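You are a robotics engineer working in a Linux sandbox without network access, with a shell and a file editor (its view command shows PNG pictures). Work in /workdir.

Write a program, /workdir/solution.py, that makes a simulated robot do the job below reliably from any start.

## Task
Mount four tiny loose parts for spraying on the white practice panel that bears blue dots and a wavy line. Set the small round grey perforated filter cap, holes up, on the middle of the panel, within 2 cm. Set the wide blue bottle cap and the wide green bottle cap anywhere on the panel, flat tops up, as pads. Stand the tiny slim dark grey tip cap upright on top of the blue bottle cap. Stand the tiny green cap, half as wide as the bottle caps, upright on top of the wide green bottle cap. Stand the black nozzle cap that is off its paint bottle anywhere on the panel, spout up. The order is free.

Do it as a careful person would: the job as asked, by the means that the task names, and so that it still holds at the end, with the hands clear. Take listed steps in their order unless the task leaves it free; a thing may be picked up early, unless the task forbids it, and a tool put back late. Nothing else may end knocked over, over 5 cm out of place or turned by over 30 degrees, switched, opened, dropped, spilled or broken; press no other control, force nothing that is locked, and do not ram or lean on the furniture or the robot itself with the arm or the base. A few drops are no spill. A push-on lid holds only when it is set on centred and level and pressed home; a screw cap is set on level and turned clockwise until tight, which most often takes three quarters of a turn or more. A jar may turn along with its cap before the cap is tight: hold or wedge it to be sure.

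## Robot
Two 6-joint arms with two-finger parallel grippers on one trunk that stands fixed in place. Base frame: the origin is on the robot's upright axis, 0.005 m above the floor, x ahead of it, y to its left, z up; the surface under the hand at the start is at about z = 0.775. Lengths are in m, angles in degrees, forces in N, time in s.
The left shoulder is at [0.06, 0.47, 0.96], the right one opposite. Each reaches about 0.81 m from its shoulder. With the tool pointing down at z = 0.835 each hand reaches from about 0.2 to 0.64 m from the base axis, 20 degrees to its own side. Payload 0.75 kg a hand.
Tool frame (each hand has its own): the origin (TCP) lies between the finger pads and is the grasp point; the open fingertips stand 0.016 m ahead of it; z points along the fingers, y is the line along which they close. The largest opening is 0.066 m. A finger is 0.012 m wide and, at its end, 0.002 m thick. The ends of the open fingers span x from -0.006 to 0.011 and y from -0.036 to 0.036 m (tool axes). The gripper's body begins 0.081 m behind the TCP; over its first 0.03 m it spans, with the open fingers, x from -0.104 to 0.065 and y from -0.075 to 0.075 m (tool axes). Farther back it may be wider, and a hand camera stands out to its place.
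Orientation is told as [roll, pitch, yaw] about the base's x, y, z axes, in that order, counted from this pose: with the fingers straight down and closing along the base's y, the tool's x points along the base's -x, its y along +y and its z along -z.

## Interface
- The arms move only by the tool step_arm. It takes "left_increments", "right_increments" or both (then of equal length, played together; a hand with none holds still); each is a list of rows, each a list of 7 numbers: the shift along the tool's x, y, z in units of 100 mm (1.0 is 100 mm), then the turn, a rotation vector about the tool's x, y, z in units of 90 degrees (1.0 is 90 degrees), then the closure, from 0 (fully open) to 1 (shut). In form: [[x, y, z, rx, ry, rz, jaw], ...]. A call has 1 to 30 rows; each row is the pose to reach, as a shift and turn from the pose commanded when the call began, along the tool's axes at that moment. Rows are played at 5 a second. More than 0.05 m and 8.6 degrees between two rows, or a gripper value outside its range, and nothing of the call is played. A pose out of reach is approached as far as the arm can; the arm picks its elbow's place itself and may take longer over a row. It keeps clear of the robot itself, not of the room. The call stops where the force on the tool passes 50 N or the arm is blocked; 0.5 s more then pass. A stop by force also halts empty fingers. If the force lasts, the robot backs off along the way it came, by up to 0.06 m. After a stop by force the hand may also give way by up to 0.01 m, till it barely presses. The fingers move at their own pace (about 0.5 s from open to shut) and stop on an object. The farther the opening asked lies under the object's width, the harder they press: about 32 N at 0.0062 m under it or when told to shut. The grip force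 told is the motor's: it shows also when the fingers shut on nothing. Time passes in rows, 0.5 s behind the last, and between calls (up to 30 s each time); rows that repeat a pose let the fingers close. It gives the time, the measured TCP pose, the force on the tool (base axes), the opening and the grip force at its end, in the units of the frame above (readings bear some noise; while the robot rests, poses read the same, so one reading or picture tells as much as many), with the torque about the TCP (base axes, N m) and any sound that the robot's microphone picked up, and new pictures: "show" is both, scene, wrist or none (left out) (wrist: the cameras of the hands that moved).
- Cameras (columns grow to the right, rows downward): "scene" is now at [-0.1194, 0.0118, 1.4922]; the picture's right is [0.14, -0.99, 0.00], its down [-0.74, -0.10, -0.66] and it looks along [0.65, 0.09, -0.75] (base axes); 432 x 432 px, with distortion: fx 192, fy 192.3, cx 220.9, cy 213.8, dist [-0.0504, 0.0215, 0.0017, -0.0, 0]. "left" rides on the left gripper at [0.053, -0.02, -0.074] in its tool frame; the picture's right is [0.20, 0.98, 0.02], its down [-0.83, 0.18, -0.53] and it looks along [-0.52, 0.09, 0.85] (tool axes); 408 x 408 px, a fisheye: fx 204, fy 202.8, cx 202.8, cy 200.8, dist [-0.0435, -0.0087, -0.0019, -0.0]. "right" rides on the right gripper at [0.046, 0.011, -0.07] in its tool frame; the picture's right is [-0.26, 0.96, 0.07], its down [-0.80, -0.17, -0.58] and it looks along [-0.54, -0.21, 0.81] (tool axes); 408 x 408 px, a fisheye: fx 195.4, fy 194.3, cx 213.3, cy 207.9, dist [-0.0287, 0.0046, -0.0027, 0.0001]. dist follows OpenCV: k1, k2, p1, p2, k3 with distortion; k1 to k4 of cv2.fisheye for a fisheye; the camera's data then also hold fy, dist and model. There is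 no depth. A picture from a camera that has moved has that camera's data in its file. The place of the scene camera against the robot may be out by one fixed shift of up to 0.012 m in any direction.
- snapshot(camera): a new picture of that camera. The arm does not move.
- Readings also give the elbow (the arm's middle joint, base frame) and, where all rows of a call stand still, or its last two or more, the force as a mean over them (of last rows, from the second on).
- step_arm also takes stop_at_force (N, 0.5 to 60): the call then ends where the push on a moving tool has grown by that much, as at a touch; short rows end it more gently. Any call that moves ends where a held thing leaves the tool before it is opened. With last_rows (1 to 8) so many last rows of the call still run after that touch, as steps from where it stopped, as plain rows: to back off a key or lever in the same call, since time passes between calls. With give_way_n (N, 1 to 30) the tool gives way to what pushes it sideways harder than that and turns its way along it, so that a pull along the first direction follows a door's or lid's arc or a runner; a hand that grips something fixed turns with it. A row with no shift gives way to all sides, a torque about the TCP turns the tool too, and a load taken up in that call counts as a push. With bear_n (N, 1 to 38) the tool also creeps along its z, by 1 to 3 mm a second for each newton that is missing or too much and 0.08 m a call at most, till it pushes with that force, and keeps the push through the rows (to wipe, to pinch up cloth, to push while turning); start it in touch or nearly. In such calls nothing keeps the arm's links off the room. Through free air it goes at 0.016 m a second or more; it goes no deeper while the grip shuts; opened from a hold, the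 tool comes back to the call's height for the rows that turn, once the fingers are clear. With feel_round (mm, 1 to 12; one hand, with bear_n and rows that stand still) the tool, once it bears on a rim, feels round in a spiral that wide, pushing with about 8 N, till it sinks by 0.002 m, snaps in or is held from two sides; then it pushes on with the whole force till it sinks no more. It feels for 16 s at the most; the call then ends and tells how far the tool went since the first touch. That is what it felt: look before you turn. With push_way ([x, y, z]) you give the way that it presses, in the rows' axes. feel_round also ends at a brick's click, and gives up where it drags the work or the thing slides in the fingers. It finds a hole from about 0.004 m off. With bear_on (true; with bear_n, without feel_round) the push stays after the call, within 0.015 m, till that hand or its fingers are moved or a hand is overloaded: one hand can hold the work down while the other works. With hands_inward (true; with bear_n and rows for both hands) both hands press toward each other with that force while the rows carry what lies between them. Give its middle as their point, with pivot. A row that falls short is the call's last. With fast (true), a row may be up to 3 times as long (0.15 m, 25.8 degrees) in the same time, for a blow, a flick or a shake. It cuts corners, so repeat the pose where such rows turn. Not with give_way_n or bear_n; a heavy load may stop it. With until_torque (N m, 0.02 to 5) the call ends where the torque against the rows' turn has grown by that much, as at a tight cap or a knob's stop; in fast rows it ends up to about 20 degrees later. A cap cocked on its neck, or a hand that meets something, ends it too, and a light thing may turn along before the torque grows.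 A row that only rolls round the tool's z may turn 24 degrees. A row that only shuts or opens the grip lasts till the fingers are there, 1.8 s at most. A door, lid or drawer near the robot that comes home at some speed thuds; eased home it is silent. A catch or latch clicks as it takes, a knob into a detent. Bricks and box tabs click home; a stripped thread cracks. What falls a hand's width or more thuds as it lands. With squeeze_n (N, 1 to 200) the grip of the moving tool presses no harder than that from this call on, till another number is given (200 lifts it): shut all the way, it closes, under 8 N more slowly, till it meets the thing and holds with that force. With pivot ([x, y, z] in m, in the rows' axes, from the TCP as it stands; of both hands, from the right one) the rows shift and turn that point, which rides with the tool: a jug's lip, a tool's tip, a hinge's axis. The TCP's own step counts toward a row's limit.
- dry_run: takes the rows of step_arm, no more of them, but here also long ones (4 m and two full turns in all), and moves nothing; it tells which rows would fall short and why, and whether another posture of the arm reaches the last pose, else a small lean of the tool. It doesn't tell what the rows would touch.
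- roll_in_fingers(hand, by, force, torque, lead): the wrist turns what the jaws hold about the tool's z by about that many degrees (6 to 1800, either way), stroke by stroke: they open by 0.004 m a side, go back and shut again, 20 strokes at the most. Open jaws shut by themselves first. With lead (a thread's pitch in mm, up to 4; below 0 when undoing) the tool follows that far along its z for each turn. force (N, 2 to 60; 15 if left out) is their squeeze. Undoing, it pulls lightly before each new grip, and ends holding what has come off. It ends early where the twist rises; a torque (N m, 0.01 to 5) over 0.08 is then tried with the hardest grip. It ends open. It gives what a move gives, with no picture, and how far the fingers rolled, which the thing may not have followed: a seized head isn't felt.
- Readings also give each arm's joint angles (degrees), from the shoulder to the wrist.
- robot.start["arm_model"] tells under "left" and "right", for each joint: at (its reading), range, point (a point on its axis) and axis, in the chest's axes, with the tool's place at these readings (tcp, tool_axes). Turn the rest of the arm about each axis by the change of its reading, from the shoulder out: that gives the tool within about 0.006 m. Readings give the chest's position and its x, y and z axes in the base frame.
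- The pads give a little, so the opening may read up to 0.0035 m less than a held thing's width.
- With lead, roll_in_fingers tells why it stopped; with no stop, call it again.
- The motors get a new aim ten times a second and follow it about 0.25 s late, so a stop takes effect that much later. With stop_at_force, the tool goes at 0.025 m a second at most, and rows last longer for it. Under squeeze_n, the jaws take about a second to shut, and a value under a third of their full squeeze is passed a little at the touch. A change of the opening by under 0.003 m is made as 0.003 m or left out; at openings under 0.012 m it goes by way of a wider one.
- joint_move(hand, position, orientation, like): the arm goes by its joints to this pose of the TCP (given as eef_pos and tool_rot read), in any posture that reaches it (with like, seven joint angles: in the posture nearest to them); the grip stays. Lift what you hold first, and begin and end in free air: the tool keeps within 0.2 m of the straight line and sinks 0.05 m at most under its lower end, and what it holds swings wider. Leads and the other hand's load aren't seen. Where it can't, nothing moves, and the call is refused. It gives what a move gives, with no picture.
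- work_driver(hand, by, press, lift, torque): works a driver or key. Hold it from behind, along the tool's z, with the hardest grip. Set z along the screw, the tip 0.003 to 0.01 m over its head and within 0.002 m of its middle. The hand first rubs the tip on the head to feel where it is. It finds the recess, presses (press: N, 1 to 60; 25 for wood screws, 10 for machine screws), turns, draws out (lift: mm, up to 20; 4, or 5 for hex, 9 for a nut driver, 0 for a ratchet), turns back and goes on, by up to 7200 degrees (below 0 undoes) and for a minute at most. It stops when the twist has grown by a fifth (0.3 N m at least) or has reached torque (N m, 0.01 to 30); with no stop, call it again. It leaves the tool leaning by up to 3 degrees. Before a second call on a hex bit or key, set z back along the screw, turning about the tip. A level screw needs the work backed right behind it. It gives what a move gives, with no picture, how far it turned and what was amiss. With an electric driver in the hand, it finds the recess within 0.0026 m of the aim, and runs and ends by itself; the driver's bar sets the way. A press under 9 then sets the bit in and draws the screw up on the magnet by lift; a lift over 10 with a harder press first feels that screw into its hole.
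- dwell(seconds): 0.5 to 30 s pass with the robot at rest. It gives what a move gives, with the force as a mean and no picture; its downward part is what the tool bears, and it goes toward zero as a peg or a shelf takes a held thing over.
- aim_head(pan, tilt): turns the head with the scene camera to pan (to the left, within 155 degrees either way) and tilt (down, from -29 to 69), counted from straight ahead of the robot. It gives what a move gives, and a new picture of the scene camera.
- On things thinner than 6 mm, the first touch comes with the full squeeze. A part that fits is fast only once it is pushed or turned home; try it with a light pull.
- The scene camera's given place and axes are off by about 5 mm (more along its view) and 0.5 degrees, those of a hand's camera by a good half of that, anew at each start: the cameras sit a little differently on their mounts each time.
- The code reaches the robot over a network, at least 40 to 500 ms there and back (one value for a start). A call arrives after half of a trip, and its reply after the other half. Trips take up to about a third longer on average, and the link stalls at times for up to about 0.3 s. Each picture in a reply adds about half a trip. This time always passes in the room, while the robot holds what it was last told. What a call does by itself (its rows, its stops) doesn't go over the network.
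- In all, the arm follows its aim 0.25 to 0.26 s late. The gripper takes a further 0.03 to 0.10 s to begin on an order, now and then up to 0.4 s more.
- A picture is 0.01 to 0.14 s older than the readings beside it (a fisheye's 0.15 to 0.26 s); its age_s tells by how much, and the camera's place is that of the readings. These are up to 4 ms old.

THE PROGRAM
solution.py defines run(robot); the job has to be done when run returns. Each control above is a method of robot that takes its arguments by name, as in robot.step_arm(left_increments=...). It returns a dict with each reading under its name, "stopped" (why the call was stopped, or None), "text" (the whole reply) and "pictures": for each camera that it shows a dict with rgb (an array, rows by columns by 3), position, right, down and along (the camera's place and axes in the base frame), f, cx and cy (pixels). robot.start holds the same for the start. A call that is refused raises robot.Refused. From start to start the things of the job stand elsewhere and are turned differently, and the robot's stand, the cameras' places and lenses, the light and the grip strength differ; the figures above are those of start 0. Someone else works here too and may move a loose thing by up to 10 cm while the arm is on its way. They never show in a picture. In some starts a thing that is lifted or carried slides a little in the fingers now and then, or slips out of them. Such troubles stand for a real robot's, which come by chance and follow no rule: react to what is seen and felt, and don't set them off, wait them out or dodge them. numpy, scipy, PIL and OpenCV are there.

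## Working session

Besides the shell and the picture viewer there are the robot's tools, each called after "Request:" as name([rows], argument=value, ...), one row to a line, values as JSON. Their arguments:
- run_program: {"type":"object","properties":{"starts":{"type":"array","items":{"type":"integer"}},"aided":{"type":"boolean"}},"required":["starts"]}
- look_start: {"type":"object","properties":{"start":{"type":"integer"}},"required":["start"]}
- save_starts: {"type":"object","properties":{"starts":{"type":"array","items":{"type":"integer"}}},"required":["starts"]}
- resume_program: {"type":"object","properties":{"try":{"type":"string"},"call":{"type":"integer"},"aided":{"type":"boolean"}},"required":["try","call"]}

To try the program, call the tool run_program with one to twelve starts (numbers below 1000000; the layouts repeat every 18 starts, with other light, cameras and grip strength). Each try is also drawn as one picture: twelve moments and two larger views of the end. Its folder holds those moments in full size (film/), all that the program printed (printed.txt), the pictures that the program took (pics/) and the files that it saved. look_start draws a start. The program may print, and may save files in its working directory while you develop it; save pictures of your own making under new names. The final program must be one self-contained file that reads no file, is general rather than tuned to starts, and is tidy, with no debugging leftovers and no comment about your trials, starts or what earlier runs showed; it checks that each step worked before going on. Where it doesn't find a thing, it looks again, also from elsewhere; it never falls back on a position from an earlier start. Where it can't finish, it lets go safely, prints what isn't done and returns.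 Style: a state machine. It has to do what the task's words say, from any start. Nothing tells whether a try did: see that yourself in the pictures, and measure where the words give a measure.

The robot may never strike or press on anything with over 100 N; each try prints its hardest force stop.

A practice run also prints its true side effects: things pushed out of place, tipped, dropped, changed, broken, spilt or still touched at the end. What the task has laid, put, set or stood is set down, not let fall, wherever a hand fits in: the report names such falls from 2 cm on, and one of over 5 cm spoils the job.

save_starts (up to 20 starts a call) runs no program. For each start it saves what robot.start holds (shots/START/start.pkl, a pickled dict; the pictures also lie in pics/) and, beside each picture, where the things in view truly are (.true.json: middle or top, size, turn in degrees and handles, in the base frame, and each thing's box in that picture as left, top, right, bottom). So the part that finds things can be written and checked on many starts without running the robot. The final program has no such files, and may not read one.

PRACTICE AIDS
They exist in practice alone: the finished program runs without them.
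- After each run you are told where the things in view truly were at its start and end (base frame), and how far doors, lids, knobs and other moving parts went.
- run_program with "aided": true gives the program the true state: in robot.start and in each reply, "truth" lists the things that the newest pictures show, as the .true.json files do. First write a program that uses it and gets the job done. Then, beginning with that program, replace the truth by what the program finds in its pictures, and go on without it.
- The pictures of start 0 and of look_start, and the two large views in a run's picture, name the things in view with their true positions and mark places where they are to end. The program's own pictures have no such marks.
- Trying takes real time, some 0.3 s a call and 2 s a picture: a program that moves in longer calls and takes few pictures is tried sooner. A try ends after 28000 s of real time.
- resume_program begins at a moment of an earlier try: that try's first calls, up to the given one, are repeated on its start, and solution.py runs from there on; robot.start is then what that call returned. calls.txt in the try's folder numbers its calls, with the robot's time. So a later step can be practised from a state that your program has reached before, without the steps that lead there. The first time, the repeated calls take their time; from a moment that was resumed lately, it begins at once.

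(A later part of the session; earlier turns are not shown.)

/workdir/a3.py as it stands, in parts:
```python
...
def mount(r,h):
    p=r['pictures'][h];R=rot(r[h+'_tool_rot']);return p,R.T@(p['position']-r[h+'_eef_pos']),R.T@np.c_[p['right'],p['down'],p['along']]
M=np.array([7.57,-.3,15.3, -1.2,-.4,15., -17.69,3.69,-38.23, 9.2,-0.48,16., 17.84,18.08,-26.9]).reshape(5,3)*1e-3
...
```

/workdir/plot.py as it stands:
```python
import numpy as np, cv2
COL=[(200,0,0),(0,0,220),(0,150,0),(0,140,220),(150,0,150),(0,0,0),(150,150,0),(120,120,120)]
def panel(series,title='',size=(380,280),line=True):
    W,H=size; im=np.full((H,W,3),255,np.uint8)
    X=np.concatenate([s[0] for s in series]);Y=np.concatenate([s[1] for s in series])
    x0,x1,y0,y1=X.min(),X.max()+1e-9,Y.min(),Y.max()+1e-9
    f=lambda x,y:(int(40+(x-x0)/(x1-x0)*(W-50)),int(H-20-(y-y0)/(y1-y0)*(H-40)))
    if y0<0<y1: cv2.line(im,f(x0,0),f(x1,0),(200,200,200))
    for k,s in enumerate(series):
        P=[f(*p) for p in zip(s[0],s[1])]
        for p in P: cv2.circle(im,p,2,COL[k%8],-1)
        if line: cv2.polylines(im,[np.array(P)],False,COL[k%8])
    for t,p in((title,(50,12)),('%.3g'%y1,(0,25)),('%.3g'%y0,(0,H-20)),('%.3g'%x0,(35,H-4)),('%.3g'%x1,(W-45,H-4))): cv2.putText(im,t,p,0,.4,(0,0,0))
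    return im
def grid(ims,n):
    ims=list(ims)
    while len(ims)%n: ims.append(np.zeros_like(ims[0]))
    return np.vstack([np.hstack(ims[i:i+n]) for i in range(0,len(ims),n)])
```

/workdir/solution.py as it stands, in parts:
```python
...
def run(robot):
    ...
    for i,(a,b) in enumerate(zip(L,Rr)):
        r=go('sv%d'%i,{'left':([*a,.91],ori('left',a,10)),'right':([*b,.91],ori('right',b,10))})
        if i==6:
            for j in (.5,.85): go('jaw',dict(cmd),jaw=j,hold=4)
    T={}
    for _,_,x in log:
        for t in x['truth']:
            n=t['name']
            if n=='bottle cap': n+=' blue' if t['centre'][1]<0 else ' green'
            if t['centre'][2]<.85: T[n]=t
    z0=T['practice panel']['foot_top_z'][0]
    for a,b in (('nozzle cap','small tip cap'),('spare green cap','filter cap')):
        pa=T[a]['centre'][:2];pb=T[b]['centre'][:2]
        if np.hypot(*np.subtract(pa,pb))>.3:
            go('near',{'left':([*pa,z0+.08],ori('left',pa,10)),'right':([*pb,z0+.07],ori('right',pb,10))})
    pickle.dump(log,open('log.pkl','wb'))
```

```bash
cd /workdir; mkdir -p src
cat > src/p1_base.py <<'E'
"""Mount the small parts on the practice panel.

The hand cameras first map the stained bench top. Every later picture is located
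on that map, which tells where the fingers truly are. Poses are 4 x 4 matrices in
the bench frame: x and y as in the base frame, z up from the bench top.
"""
from dataclasses import dataclass

import cv2
import numpy as np
from scipy import ndimage
from scipy.spatial.transform import Rotation

MM = 1e-3
HANDS = ("left", "right")
BENCH_GUESS = 0.78                      # rough height of the bench; the map measures it
FULL_OPENING = 66 * MM
FINGERTIP = np.array([3, 0, 16.3]) * MM  # midway between the fingers' ends, tool frame
FINGERS_DOWN = np.diag([-1.0, 1.0, -1.0])
UP = np.array([0.0, 0.0, 1.0])


# ---------------------------------------------------------------- geometry

def turn(vector):
    return Rotation.from_rotvec(vector).as_matrix()


def pose(rotation, position):
    matrix = np.eye(4)
    matrix[:3, :3], matrix[:3, 3] = rotation, position
    return matrix


def carried(frame, points):
    """Points given in a frame, as seen from outside it."""
    return points @ frame[:3, :3].T + frame[:3, 3]


def within(frame, points):
    """Outside points as seen from a frame."""
    return (points - frame[:3, 3]) @ frame[:3, :3]


def gap(a, b):
    """The shift and rotation vector that lead from pose b to pose a."""
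    rotation = Rotation.from_matrix(a[:3, :3] @ b[:3, :3].T)
    return np.r_[a[:3, 3] - b[:3, 3], rotation.as_rotvec()]


def nudged(frame, change):
    return pose(turn(change[3:]) @ frame[:3, :3], frame[:3, 3] + change[:3])


def shifted(frame, shift):
    return pose(frame[:3, :3], frame[:3, 3] + shift)


def attitude(roll, pitch, yaw):
    return Rotation.from_euler("xyz", [roll, pitch, yaw], degrees=True).as_matrix() @ FINGERS_DOWN


def length(vectors):
    return np.linalg.norm(vectors, axis=-1)


def unit(vectors):
    return vectors / (length(vectors)[..., None] + 1e-12)


def at_height(xy, z):
    xy = np.asarray(xy, float)
    return np.concatenate([xy[..., :2], np.full(xy.shape[:-1] + (1,), z)], -1)


def lattice(radius, step, dimensions=2):
    """Regularly spaced offsets around zero, one a row."""
    count = round(radius / step)
    ticks = np.arange(-count, count + 1) * step
    return np.stack(np.meshgrid(*[ticks] * dimensions, indexing="ij"), -1).reshape(-1, dimensions)


# ---------------------------------------------------------------- pictures

def blur(image, sigma):
    return cv2.GaussianBlur(image, (0, 0), sigma)


def masked_blur(image, mask, sigma):
    weight = mask.astype(np.float32)
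    return blur(image * weight[..., None], sigma) / (blur(weight, sigma)[..., None] + 1e-6)


def sample(image, pixels):
    """Image values at an array of (column, row) places; zero outside."""
    flat = pixels.reshape(-1, 2).astype(np.float32)
    block = np.pad(flat, ((0, -len(flat) % 1024), (0, 0))).reshape(-1, 1024, 2)
    values = cv2.remap(image, block, None, cv2.INTER_LINEAR).reshape((-1,) + image.shape[2:])
    return values[:len(flat)].reshape(pixels.shape[:-1] + image.shape[2:])


class Camera:
    """A hand's fisheye camera and its place on the tool."""

    # Edges of one finger, in mm from the plane of its pad: from, to, samples.
    FINGER_EDGES = (((5.3, 0.07, 16.42), (0.8, 0.0, 16.32), 6),
                    ((-2.43, 0.24, 13.55), (-18.91, 4.74, -32.78), 24),
                    ((15.32, 16.81, -18.32), (8.97, 3.43, 13.0), 20))
    FINGER_HULL = np.array([[9.5, -1.5, 18], [-3.5, -1.5, 18], [10, 4, 18], [-3.5, 4, 18],
                            [-30, 4, -58], [-30, 30, -58], [25, 7, -39], [25, 32, -39],
                            [25, 7, -56], [25, 32, -56]]) * MM

    def __init__(self, picture, tool):
        self.focal = np.array([picture["f"], picture["fy"]])
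        self.centre = np.array([picture["cx"], picture["cy"]])
        self.dist = np.array(picture["dist"])
        self.shape = picture["rgb"].shape[:2]
        self.mount = np.linalg.inv(tool) @ self.stated_pose(picture)

    @staticmethod
    def stated_pose(picture):
        axes = np.c_[picture["right"], picture["down"], picture["along"]]
        return pose(Rotation.from_matrix(axes).as_matrix(), picture["position"])

    def pixels(self, points):
        """Where points of the camera's frame show in the picture."""
        off_axis = np.hypot(points[..., 0], points[..., 1]) + 1e-12
        angle = np.minimum(np.arctan2(off_axis, points[..., 2]), 1.5)
        bent = angle * np.polyval(np.r_[self.dist[::-1], 1], angle * angle)
        return self.centre + self.focal * points[..., :2] * (bent / off_axis)[..., None]

    def open_field(self, width):
        """1 where the picture shows the room, 0 on the fingers and outside the lens."""
        mask = np.zeros(self.shape, np.uint8)
        cv2.circle(mask, tuple(int(c) for c in self.centre), min(self.shape) // 2 - 14, 1, -1)
        for side in (1, -1):
            hull = (self.FINGER_HULL + [0, width / 2, 0]) * [1, side, 1]
            chords = np.linspace(hull[:, None], hull[None], 8).reshape(-1, 3)
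            outline = self.pixels(within(self.mount, chords)).round().astype(np.int32)
            cv2.fillConvexPoly(mask, cv2.convexHull(outline), 0)
        return mask.astype(np.float32)

    def calibrate(self, views):
        """Correct the mount so that the fingers' edges fall where the pictures show them."""
        stated = [gap(np.linalg.inv(v.reading) @ v.stated, self.mount) for v in views]
        mount = nudged(self.mount, np.mean(stated, 0))
        grey = np.mean([v.rgb.mean(2) for v in views], 0).astype(np.float32)
        half = np.mean([v.width for v in views]) / 2
        points = np.vstack([np.linspace(a, b, n) for a, b, n in self.FINGER_EDGES]) * MM
        along = np.vstack([[np.subtract(b, a)] * n for a, b, n in self.FINGER_EDGES]) * 1e-5
        points = np.vstack([points + [0, half, 0], points * [1, -1, 1] - [0, half, 0]])
        along = np.vstack([along, along * [-1, 1, -1]])

        def shown(shift):
            return self.pixels(within(mount, points - shift))

        outward = unit(shown(-along) - shown(0))[:, ::-1] * [-1, 1]
        shifts = lattice(12 * MM, MM, 3)
        places, soft = shown(shifts[:, None]), blur(np.log(grey + 8), 1.2)
        contrast = sample(soft, places + outward) - sample(soft, places - outward)
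        shift = shifts[np.argmax(np.minimum(contrast, 0.4).mean(1))]
        across = np.arange(-4, 4.01, 0.1)
        for _ in range(4):
            profiles = sample(grey, shown(shift)[:, None] + outward[:, None] * across[:, None])
            slope = ndimage.gaussian_filter1d(profiles, 7, axis=1, order=1)
            miss = across[20 + np.argmax(slope[:, 20:-20], 1)]
            rates = np.array([((shown(shift + step) - shown(shift)) * outward).sum(1)
                              for step in np.eye(3) * 1e-5]).T / 1e-5
            trust = 1 / np.hypot(1, 2 * miss)
            shift = shift + np.linalg.lstsq(rates * trust[:, None], miss * trust, rcond=None)[0]
        self.mount = shifted(mount, shift)


class View:
    """One picture of a hand camera, with the best estimate of where it was taken."""

    def __init__(self, arm, picture):
        self.arm, self.camera = arm, arm.camera
        self.rgb = np.asarray(picture["rgb"])[..., :3]
        self.tone = np.log(self.rgb.astype(np.float32) + 10)
        self.stated = Camera.stated_pose(picture)
        self.reading, self.joints, self.width = arm.reading, arm.joints, arm.width
        self.tool = arm.tool()
        self.field = self.camera.open_field(self.width)

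    @property
    def eye(self):
        return self.tool @ self.camera.mount

    def pixels(self, points):
        return self.camera.pixels(within(self.eye, points))

    def flattened(self, points, slant=1.5):
        """The picture laid onto level points, and which of them it shows well."""
        pixels, sight = self.pixels(points), self.eye[:3, 3] - points
        steep = length(sight[..., :2]) < slant * sight[..., 2]
        return sample(self.tone, pixels), steep & (sample(self.field, pixels) > 0.99)

    def rays(self, xy):
        return within(self.eye, at_height(xy, 0))

    def landing(self, rays):
        """Where rays meet the bench, and how that changes as the tool is nudged."""
        eye = self.eye
        ways = rays @ eye[:3, :3].T
        hits = eye[:3, 3] - ways * eye[2, 3] / ways[:, 2:]
        by_shift = np.tile(np.eye(2, 3), (len(rays), 1, 1))
        by_shift[:, :, 2] = -ways[:, :2] / ways[:, 2:]
        by_turn = np.cross((hits - self.tool[:3, 3])[:, None], by_shift)
        return hits[:, :2], np.concatenate([by_shift, by_turn], 2)


E
cat > src/p2_map.py <<'E'
# ---------------------------------------------------------------- the map of the bench

MAP_CORNER = np.array([0.12, -0.56])
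MAP_SIZE = np.array([0.60, 1.12])


def map_points(cell=MM, corner=MAP_CORNER, size=MAP_SIZE):
    """A regular grid of places on the bench; rows run along x."""
    ticks = [start + np.arange(round(span / cell)) * cell for start, span in zip(corner, size)]
    return at_height(np.stack(np.meshgrid(*ticks, indexing="ij"), -1), 0)


def texture(tone, mask):
    """The fine pattern of a flattened picture, free of its light and contrast."""
    detail = (masked_blur(tone, mask, 1) - masked_blur(tone, mask, 5)) * mask[..., None]
    return detail / np.sqrt(blur((detail * detail).mean(2), 4) + 0.02 ** 2)[..., None]


def match_patches(first, second, shared, search, half, step):
    """Grid cells of patches in one texture, and the cells where they show in another."""
    usable = cv2.erode(shared.astype(np.uint8), np.ones((2 * half + 1,) * 2))
    reach, found = half + search, []
    for i, j in np.argwhere(usable[reach:-reach:step, reach:-reach:step]) * step + reach:
        fit = cv2.matchTemplate(second[i - reach:i + reach + 1, j - reach:j + reach + 1],
                                first[i - half:i + half + 1, j - half:j + half + 1],
                                cv2.TM_CCOEFF_NORMED)
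        _, best, _, (b, a) = cv2.minMaxLoc(fit)
        if best > 0.55 and 0 < min(a, b) and max(a, b) < 2 * search:
            before, after = fit[[a - 1, a], [b, b - 1]], fit[[a + 1, a], [b, b + 1]]
            fine = (after - before) / (2 * (2 * best - before - after) + 1e-9)
            found.append([(i, j), fine + (i + a - search, j + b - search)])
    found = np.reshape(found, (-1, 2, 2))
    return found[:, 0], found[:, 1]


def robust_weights(misses, spread):
    return np.repeat(1 / (spread * (1 + (length(misses) / spread) ** 2)) ** 2, 2)


def adjust_views(views, links, spread):
    """One step of fitting all poses, and the arms' errors, to the matched patches."""
    arms = list(dict.fromkeys(view.arm for view in views))
    terms = len(Arm.ERROR_SPREAD)
    size = 6 * len(views) + terms * len(arms)
    of_view = np.arange(6 * len(views)).reshape(-1, 6)
    of_arm = dict(zip(arms, np.arange(6 * len(views), size).reshape(-1, terms)))
    normal, pull = np.zeros((size, size)), np.zeros(size)

    def add(index, rates, miss, weight):
        normal[np.ix_(index, index)] += rates.T @ (rates * weight[:, None])
        pull[index] -= rates.T @ (weight * miss)

    for a, b, rays_a, rays_b in links:
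        (hit_a, rate_a), (hit_b, rate_b) = views[a].landing(rays_a), views[b].landing(rays_b)
        miss, rates = hit_a - hit_b, np.concatenate([rate_a, -rate_b], 2)
        # Misses count relative to the cameras' height, or shrinking the map would pay.
        rise = np.concatenate([np.r_[UP, np.cross(v.eye[:3, 3] - v.tool[:3, 3], UP)]
                               for v in (views[a], views[b])])
        rates -= miss[..., None] * rise / (views[a].eye[2, 3] + views[b].eye[2, 3])
        add(np.r_[of_view[a], of_view[b]], rates.reshape(-1, 12), miss.ravel(),
            robust_weights(miss, spread))
    weight = 1 / np.repeat([1.5 * MM, 0.007], 3) ** 2
    for index, view in zip(of_view, views):
        basis = view.arm.error_basis(view.joints)
        miss = gap(view.tool, view.reading) + [0, 0, BENCH_GUESS, 0, 0, 0] - basis @ view.arm.errors
        add(np.r_[index, of_arm[view.arm]], np.c_[np.eye(6), -basis], miss, weight)
    for arm in arms:
        add(of_arm[arm], np.eye(terms), arm.errors, 1 / Arm.ERROR_SPREAD ** 2)
    change = np.linalg.solve(normal, pull)
    for index, view in zip(of_view, views):
        view.tool = nudged(view.tool, change[index])
    for arm in arms:
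        arm.errors = arm.errors + change[of_arm[arm]]


def align_views(views):
    """Find the true poses of overlapping pictures, coarse to fine."""
    for cell, search, half, spreads in ((2 * MM, 14, 9, (10, 5, 3, 2, 1)),
                                        (2 * MM, 10, 9, (5, 3, 2, 1, 0.6)),
                                        (MM, 3, 13, (0.6, 0.3, 0.3))):
        points = map_points(cell)
        flats = [view.flattened(points) for view in views]
        masks = [mask & ~panel_like(tone, mask) for tone, mask in flats]
        textures = [texture(tone, mask) for (tone, _), mask in zip(flats, masks)]
        links = []
        for a in range(len(views)):
            for b in range(a):
                here, there = match_patches(textures[a], textures[b], masks[a] & masks[b],
                                            search, half, 3 * half // 2)
                if len(here) > 5:
                    links.append((a, b, views[a].rays(MAP_CORNER + here * cell),
                                  views[b].rays(MAP_CORNER + there * cell)))
        for spread in spreads:
            adjust_views(views, links, spread * MM)


def panel_like(tone, mask):
    """Where a flattened picture is far whiter than the bench."""
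    if not mask.any():
        return mask
    white = tone.min(2)
    return mask & (white > max(np.percentile(white[mask], 30) + 0.7, np.log(150)))


E
cat > src/p4_arm.py <<'E'
# ---------------------------------------------------------------- arms

class Arm:
    """One arm: its kinematics, the error of its readings and the friction of its joints."""

    JOINTS = [0, 1, 3, 4, 5, 6]
    # Likely size of: joint offsets, tool shift, tool turn, base shift, base tilt, joint sag.
    ERROR_SPREAD = np.r_[[0.02] * 3, [0.04] * 3, [0.002] * 3, [0.02] * 3,
                         0.003, 0.003, 0.015, 0.003, 0.003, [0.03] * 3]

    def __init__(self, robot, hand):
        self.robot, self.hand = robot, hand
        start, model = robot.start, robot.start["arm_model"][hand]
        chest = np.array(start["chest position"])
        self.home = np.radians(model["at"])[self.JOINTS]
        self.limits = np.radians(model["range"])[self.JOINTS]
        self.pivots = np.array(model["point"])[self.JOINTS] + chest
        self.axes = unit(np.array(model["axis"])[self.JOINTS])
        self.home_tool = pose(Rotation.from_matrix(np.transpose(model["tool_axes"])).as_matrix(),
                              model["tcp"] + chest)
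        self.errors = np.zeros(len(self.ERROR_SPREAD))
        self.local_error = np.zeros(6)
        self.read(start)
        self.camera = Camera(start["pictures"][hand], self.reading)

    def read(self, reply):
        self.reading = pose(attitude(*reply[self.hand + "_tool_rot"]), reply[self.hand + "_eef_pos"])
        rough = np.radians(reply[self.hand + "_joint angles"])[self.JOINTS]
        self.joints = self.inverse(self.reading, rough)
        self.width = reply[self.hand + "_width"]

    def forward(self, joints):
        """The tool's pose at these joint angles, and how it moves with each."""
        frame, axes, pivots = np.eye(4), [], []
        for axis, pivot, angle in zip(self.axes, self.pivots, joints - self.home):
            axes.append(frame[:3, :3] @ axis)
            pivots.append(carried(frame, pivot))
            rotation = turn(axis * angle)
            frame = frame @ pose(rotation, pivot - rotation @ pivot)
        tool = frame @ self.home_tool
        return tool, np.c_[np.cross(axes, tool[:3, 3] - pivots), axes].T

    def inverse(self, goal, joints):
        for _ in range(30):
            tool, rates = self.forward(joints)
            miss = gap(goal, tool)
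            if np.abs(miss).max() < 1e-5:
                break
            change = np.linalg.solve(rates.T @ rates + 1e-5 * np.eye(6), rates.T @ miss)
            joints = joints + change / max(1, np.abs(change).max() / 0.3)
        return joints

    def error_basis(self, joints):
        """How each of the arm's errors shifts and turns the tool at these joint angles."""
        tool, rates = self.forward(joints)
        tilt = np.c_[np.cross(np.eye(2, 3), tool[:3, 3] - self.pivots[1]), np.eye(2, 3)].T
        sag = rates[:, [1, 2, 4]] * rates[2, [1, 2, 4]]
        return np.c_[rates, np.kron(np.eye(2), tool[:3, :3]), np.eye(6, 3), tilt, sag]

    def error(self, joints):
        return self.error_basis(joints) @ self.errors + self.local_error - [0, 0, BENCH_GUESS, 0, 0, 0]

    def tool(self):
        """The tool's true pose in the bench frame."""
        return nudged(self.reading, self.error(self.joints))


E
cat > load.py <<'E'
import glob,pickle,time,sys
exec(compile(''.join(open(f).read() for f in sorted(glob.glob('/workdir/src/p*.py'))),'/workdir/all.py','exec'))
open('/workdir/all.py','w').write(''.join(open(f).read() for f in sorted(glob.glob('/workdir/src/p*.py'))))
np.set_printoptions(precision=2,suppress=True,linewidth=200)
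from plot import grid
class FR:
    def __init__(s,st):s.start=st
def truth_of(reps):
    T={}
    for x in reps:
        for t in x['truth']:
            n={'filter cap':'filter','practice panel':'panel','bottle cap':'blue' if t['centre'][1]<0 else 'green','small tip cap':'tip','spare green cap':'small','nozzle cap':'nozzle'}.get(t['name'])
            if n and t['centre'][2]<.85:T[n]=t
    return T
def survey(f,cache=True):
    log=pickle.load(open(f,'rb'));rb=FR(log[0][2]);arms={h:Arm(rb,h) for h in HANDS};V=[]
    for h,a in arms.items():
        vs=[]
        for t,c,r in log:
            if t[:2]=='sv':a.read(r);vs.append(View(a,r['pictures'][h]))
        a.camera.calibrate(vs)
        for v in vs:v.field=a.camera.open_field(v.width)
        V+=vs
    cf=f.replace('log.pkl','ba.pkl').replace('runs/','v/').replace('/ba','_ba')
    if cache and glob.glob(cf):
        T,E=pickle.load(open(cf,'rb'))
        for v,t in zip(V,T):v.tool=t
        for h in HANDS:arms[h].errors=E[h]
    else:
        align_views(V);pickle.dump(([v.tool for v in V],{h:arms[h].errors for h in HANDS}),open(cf,'wb'))
    return log,arms,V,truth_of([r for t,c,r in log if t[0]=='s' and t!='shut'])
FILES=sorted(glob.glob('runs/00[57]*/log.pkl'))
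def show(t): return np.clip(np.exp(t)-10,0,255).astype(np.uint8)
E
cat > a4.py <<'E'
from load import *
for f in FILES[int(sys.argv[1])::2]:
    t0=time.time();log,arms,V,T=survey(f,False)
    R=np.array([gap(v.tool,v.reading)-v.arm.error(v.joints) for v in V]);E=np.array([gap(v.tool,v.reading) for v in V])+[0,0,T['panel']['foot_top_z'][0],0,0,0]
    P=at_height(map_points(MM/2,np.array(T['panel']['centre'][:2])-.12,[.24,.24]),.003);F=[v.flattened(P) for v in V];m=sum(show(t).min(2)*1.*k for t,k in F)/(sum(k*1. for t,k in F)+1e-6)
    w=np.median(m[220:260,220:260]);c=max(cv2.findContours((m>(w+np.median(m[:40]))/2+5).astype(np.uint8),0,1)[0],key=cv2.contourArea);rc=cv2.minAreaRect(c)
    print(f[5:16],'%.0fs'%(time.time()-t0),R[:,:3].std(0)*1000,np.degrees(R[:,3:].std(0)),'err',E[:9,:3].mean(0)*1000,E[9:,:3].mean(0)*1000,np.degrees(length(E[[4,13],3:])),'panel',np.array(rc[0])[::-1]/2-120,np.sort(rc[1])/2)
E
export OMP_NUM_THREADS=1 OPENBLAS_NUM_THREADS=1; python3 a4.py 0 > o0 2>&1 & python3 a4.py 1 >o1 2>&1; wait; cat o0 o1
```

```text
005_start0/ 12s [0.15 0.21 0.31] [0.05 0.06 0.08] err [-0.93  0.35  1.81] [-1.2  -1.72  1.18] [2.65 2.77] panel [-0.65 -1.56] [100.05 149.7 ]
007_start19 10s [0.15 0.26 0.22] [0.05 0.05 0.05] err [1.64 0.66 0.11] [1.43 2.65 0.92] [1.61 2.66] panel [1.56 0.67] [101.41 151.44]
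007_start21 10s [0.1  0.22 0.35] [0.07 0.06 0.05] err [0.82 0.78 1.01] [0.39 2.08 3.04] [2.43 4.36] panel [0.84 1.34] [ 99.83 150.37]
007_start23 9s [0.21 0.19 0.33] [0.06 0.05 0.06] err [ 2.92 -1.94  2.14] [3.07 1.88 2.98] [1.72 2.78] panel [ 4.45 -0.83] [ 99.97 149.98]
007_start25 10s [0.19 0.33 0.47] [0.07 0.04 0.07] err [1.57 4.34 0.31] [1.35 5.84 3.25] [4.35 4.65] panel [1.38 3.62] [100.47 150.22]
007_start27 9s [0.3  0.24 0.2 ] [0.07 0.08 0.09] err [-3.04  7.2   0.1 ] [-2.75 -1.44  0.15] [2.68 2.5 ] panel [-5.   -0.58] [100.38 150.35]
007_start29 9s [0.13 0.29 0.3 ] [0.07 0.08 0.11] err [  3.15 -10.82   3.53] [ 2.59 -6.02 -0.71] [8.79 4.97] panel [ 3.3  -4.58] [100.48 150.47]
005_start16 11s [0.26 0.37 0.25] [0.05 0.07 0.05] err [2.05 2.1  0.81] [0.34 2.58 0.51] [3.88 1.38] panel [0.22 1.14] [100.84 150.85]
007_start20 10s [0.15 0.24 0.39] [0.06 0.05 0.04] err [ 0.11  2.51 -0.7 ] [0.31 2.36 0.92] [3.21 3.39] panel [-0.19  0.81] [100.91 150.47]
007_start22 9s [0.15 0.23 0.56] [0.09 0.08 0.07] err [0.38 1.91 0.21] [-0.6   1.09  3.28] [3.06 3.37] panel [-0.14  0.99] [100.72 150.38]
007_start24 9s [0.22 0.38 0.44] [0.1  0.06 0.06] err [ 1.05 -5.26  3.04] [-0.7  -5.4   0.96] [4.75 2.53] panel [ 0.66 -2.3 ] [100.54 150.4 ]
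007_start26 9s [0.2  0.23 0.23] [0.07 0.09 0.12] err [-0.1   2.97  3.01] [-0.3   1.15  0.44] [7.29 3.59] panel [-0.55 -1.62] [100.13 150.16]
007_start28 9s [0.16 0.19 0.27] [0.1  0.04 0.04] err [0.21 0.92 1.58] [-0.83 -1.01  0.98] [1.09 2.43] panel [-0.91 -0.28] [100.34 150.3 ]
007_start31 8s [0.2  0.25 0.32] [0.05 0.1  0.07] err [  0.44 -10.05   4.39] [ 1.64 -8.41 -0.94] [3.49 7.42] panel [ 2.11 -8.66] [100.53 150.26]
```

```bash
cd /workdir
cat > a5.py <<'E'
from load import *
cols=[]
for f in FILES:
    log,arms,V,T=survey(f);col=[]
    for n,z in(('tip',0),('tip',.02),('filter',0),('filter',.0083),('nozzle',0),('nozzle',.014),('nozzle',.033),('small',.013),('green',.016),('blue',.016)):
        P=at_height(map_points(MM/2.5,np.array(T[n]['centre'][:2])-.028,[.056,.056]),z);F=[v.flattened(P,1.1) for v in V]
        m=sum(t*k[...,None] for t,k in F)/(sum(k*1. for t,k in F)+1e-6)[...,None]
        im=np.clip(show(m)*1.5,0,255).astype(np.uint8);cv2.putText(im,'%d'%sum(k[70,70] for t,k in F),(2,12),0,.4,(255,255,0));col.append(im)
    cols.append(np.vstack(col))
cv2.imwrite('v/a.png',np.hstack(cols)[:,:,::-1])
E
python3 a5.py
```

```text
(no output)
```

View /workdir/v/a.png

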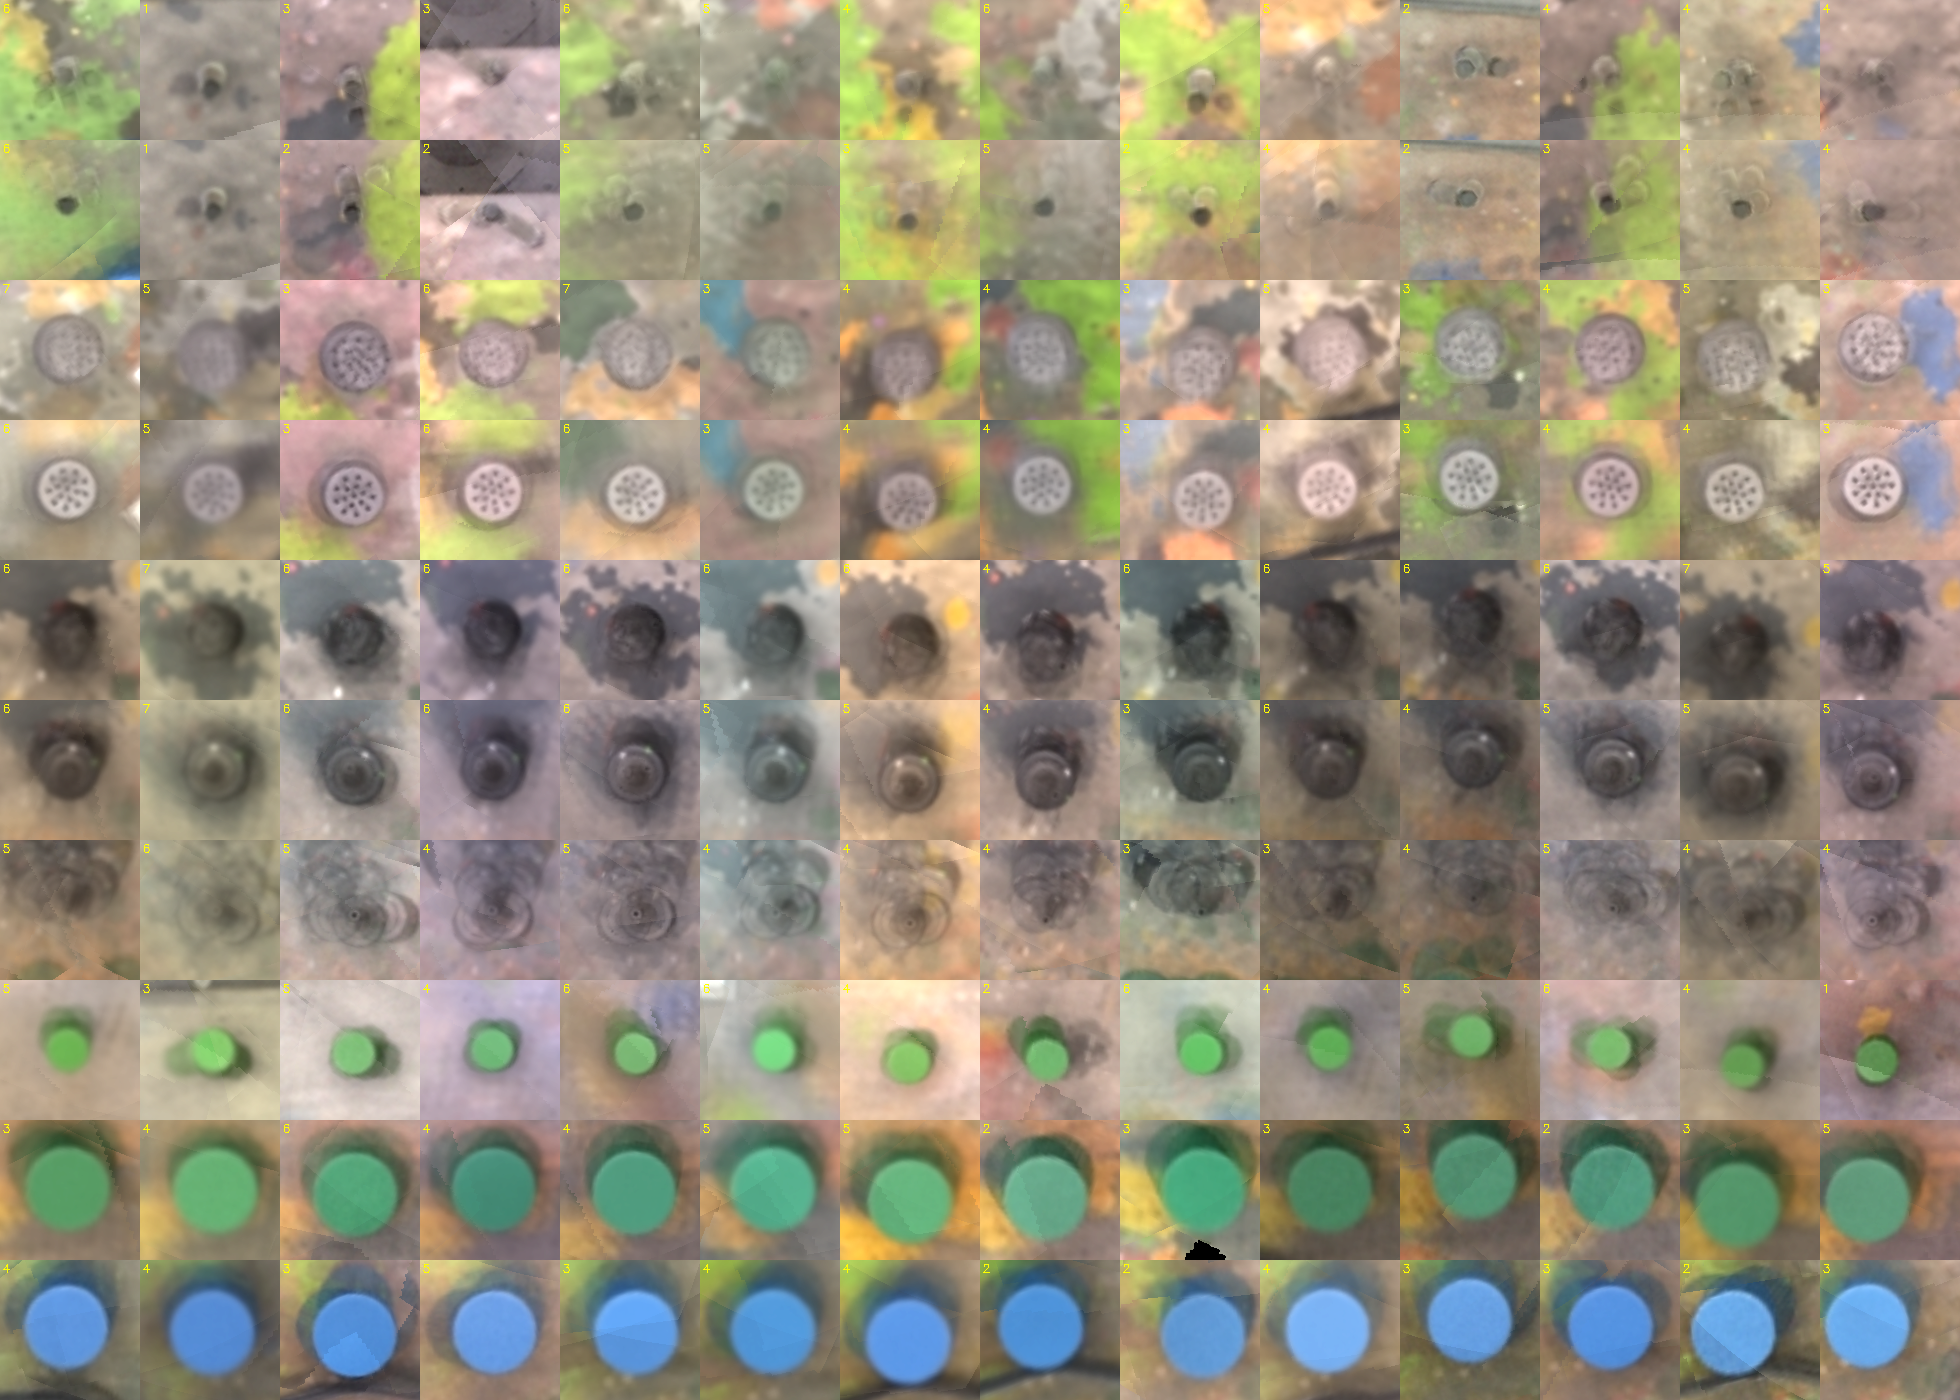

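```bash
cd /workdir; cat >> src/p2_map.py <<'E'
def median_of(images, masks):
    """The median, cell by cell, of the pictures that show each cell."""
    stack = np.stack([np.where(m, image, np.inf) for image, m in zip(images, masks)], -1)
    stack.sort(-1)
    count = np.sum(masks, 0)[..., None]
    middle = np.take_along_axis(stack, np.dstack([(count - 1) // 2, count // 2]), -1).mean(-1)
    return np.where(count[..., 0] > 0, middle, 0).astype(np.float32)


class Bench:
    """The bare bench top as the survey saw it, at a millimetre a cell."""

    def __init__(self, views):
        points = map_points()
        tones, masks = zip(*(view.flattened(points, 1.9) for view in views))
        bare = [mask & ~panel_like(tone, mask) for tone, mask in zip(tones, masks)]
        self.balance(views, [t[::6, ::6] for t in tones], [m[::6, ::6] for m in bare])
        self.tone = np.dstack([median_of([t[..., c] - v.gain[c] for v, t in zip(views, tones)], masks)
                               for c in range(3)])
        self.seen = (np.sum(masks, 0) >= 2).astype(np.float32)
        total = weights = plain = power = 0
        for view, tone, mask in zip(views, tones, bare):
            pattern = texture(tone, mask)
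            weight = (mask * (0.2 / length(points - view.eye[:3, 3])) ** 4).astype(np.float32)
            total, weights = total + pattern * weight[..., None], weights + weight
            plain, power = plain + pattern, power + (pattern * pattern).sum(2)
        self.texture = total / (weights[..., None] + 1e-6)
        pairs = np.maximum(np.sum(bare, 0) - 1, 1).astype(np.float32)
        agreement = blur(((plain * plain).sum(2) - power) / pairs, 5) / (blur(power, 5) + 1e-6)
        self.level = (agreement > 0.25).astype(np.float32)

    @staticmethod
    def balance(views, tones, masks):
        """Give each picture the gain that makes the bench's usual colour zero."""
        mean, count = np.zeros_like(tones[0]), np.sum(masks, 0)
        for _ in range(8):
            for view, tone, mask in zip(views, tones, masks):
                view.gain = np.median((tone - mean)[mask], 0).astype(np.float32)
            mean = sum((t - v.gain) * m[..., None] for v, t, m in zip(views, tones, masks))
            mean = mean / np.maximum(count, 1)[..., None]
            mean -= np.median(mean[count > 3], 0)

    @staticmethod
    def at(layer, points):
        return sample(layer, (points[..., 1::-1] - MAP_CORNER[::-1]) / MM)

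    def locate(self, view):
        """Fit a new picture's pose to the map. Returns whether that worked."""
        guess, size = view.tool, np.array([0.44, 0.44])
        corner = np.round(view.tool[:2, 3] - size / 2, 3)
        points = map_points(MM, corner, size)
        known, level = self.at(self.texture, points), self.at(self.level, points) > 0.5
        prior = 1 / np.repeat([3 * MM, 0.02], 3) ** 2
        for search, spreads in ((9, (4, 2, 1, 0.5)), (3, (0.5, 0.3, 0.3))):
            tone, mask = view.flattened(points, 2.2)
            mask &= level & ~panel_like(tone, mask)
            here, there = match_patches(texture(tone, mask), known, mask, search, 10, 8)
            rays = view.rays(corner + here * MM)
            for spread in spreads:
                hits, rates = view.landing(rays)
                miss, rates = hits - corner - there * MM, rates.reshape(-1, 6)
                weighted = rates.T * robust_weights(miss, spread * MM)
                view.tool = nudged(view.tool, -np.linalg.solve(
                    weighted @ rates + np.diag(prior),
                    weighted @ miss.ravel() + prior * gap(view.tool, guess)))
        if mask.any():
            view.gain = np.median((tone - self.at(self.tone, points))[mask], 0)
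        view.matches = np.sum(length(miss) < 0.5 * MM)
        if view.matches < 15:
            view.tool = guess
        return view.matches >= 15


E
sed -i 's|^        self.stated = Camera.stated_pose(picture)|        self.gain = np.median(self.tone, (0, 1))\n&|' src/p1_base.py
cat >> load.py <<'E'
def full(f):
    log,arms,V,T=survey(f);cf=f.replace('log.pkl','be.pkl').replace('runs/','v/').replace('/be','_be')
    N=[]
    for t,c,r in log:
        if t=='near':
            for h,a in arms.items():
                a.read(r);v=View(a,r['pictures'][h]);v.truth=truth_of([r]);N.append(v)
    if glob.glob(cf):
        d,g,n=pickle.load(open(cf,'rb'));B=Bench.__new__(Bench);B.__dict__=d
        for v,x in zip(V,g):v.gain=x
        for v,x in zip(N,n):v.gain,v.tool=x
    else:
        t0=time.time();B=Bench(V);t1=time.time()
        for v in N:
            g=v.tool;B.locate(v)
        print(f[5:16],'%.1f %.2f'%(t1-t0,time.time()-t1),[int(v.matches) for v in N],gap(v.tool,g)*1000)
        pickle.dump((B.__dict__,[v.gain for v in V],[(v.gain,v.tool) for v in N]),open(cf,'wb'))
    return log,arms,V,T,B,N
E
cat > a5.py <<'E'
from load import *
o=[];cr=[]
for f in FILES:
    log,arms,V,T,B,N=full(f)
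    if f[-10:-8] in('20','25'):o+=[show(B.tone+4.7)[::-1,::-1],((B.texture*60+128).clip(0,255)*(.5+.5*B.level[...,None])).astype(np.uint8)[::-1,::-1]]
cv2.imwrite('v/a.png',cv2.resize(grid(o,2),None,fx=.8,fy=.8,interpolation=cv2.INTER_AREA)[:,:,::-1])
E
python3 a5.py
```

```text
005_start0/ 3.4 10.47 [843, 797, 756, 641, 1045, 920, 894, 728, 841, 748, 719, 628] [ 0.08 -0.39 -0.28 -0.61  0.85 -0.61]
005_start16 3.3 9.62 [1170, 373, 1013, 315, 763, 743, 629, 567, 1045, 602, 838, 526] [-0.13 -0.1   0.08 -0.11 -0.87 -0.33]
007_start19 3.2 2.81 [780, 466, 690, 507] [-0.1  -0.11 -0.08 -0.87  1.23 -0.3 ]
007_start20 3.2 2.52 [743, 250, 707, 474] [-0.26 -0.37  0.1  -0.26  1.04 -0.73]
007_start21 3.2 1.70 [717, 771] [-0.29 -0.77 -0.   -0.59  0.15 -1.34]
007_start22 3.8 1.53 [584, 605] [-0.35 -0.97 -0.33 -1.21 -0.34 -1.61]
007_start23 3.8 3.38 [682, 694, 724, 655] [ 0.08 -0.41 -0.7  -1.98 -0.31 -0.38]
007_start24 3.5 2.63 [407, 679, 519, 454] [-0.1  -0.26 -0.81 -2.06  0.22 -0.86]
007_start25 3.5 2.52 [561, 459, 657, 425] [-0.15 -0.21 -0.8  -3.87  0.53 -1.96]
007_start26 3.4 1.23 [586, 495] [-0.14 -0.51 -0.02  0.7  -1.89 -1.21]
007_start27 3.5 2.97 [661, 403, 869, 593] [-1.15 -0.2  -0.67  3.42 -0.01  5.59]
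007_start28 3.4 2.63 [746, 365, 574, 431] [ 0.16 -0.   -0.45 -0.35  0.72 -0.06]
007_start29 3.4 2.85 [606, 627, 573, 599] [ 0.12 -0.31  0.13 -0.7  -1.23 -0.81]
007_start31 3.3 1.17 [392, 654] [ 0.07 -0.35 -0.26 -0.14  0.95  1.9 ]
```

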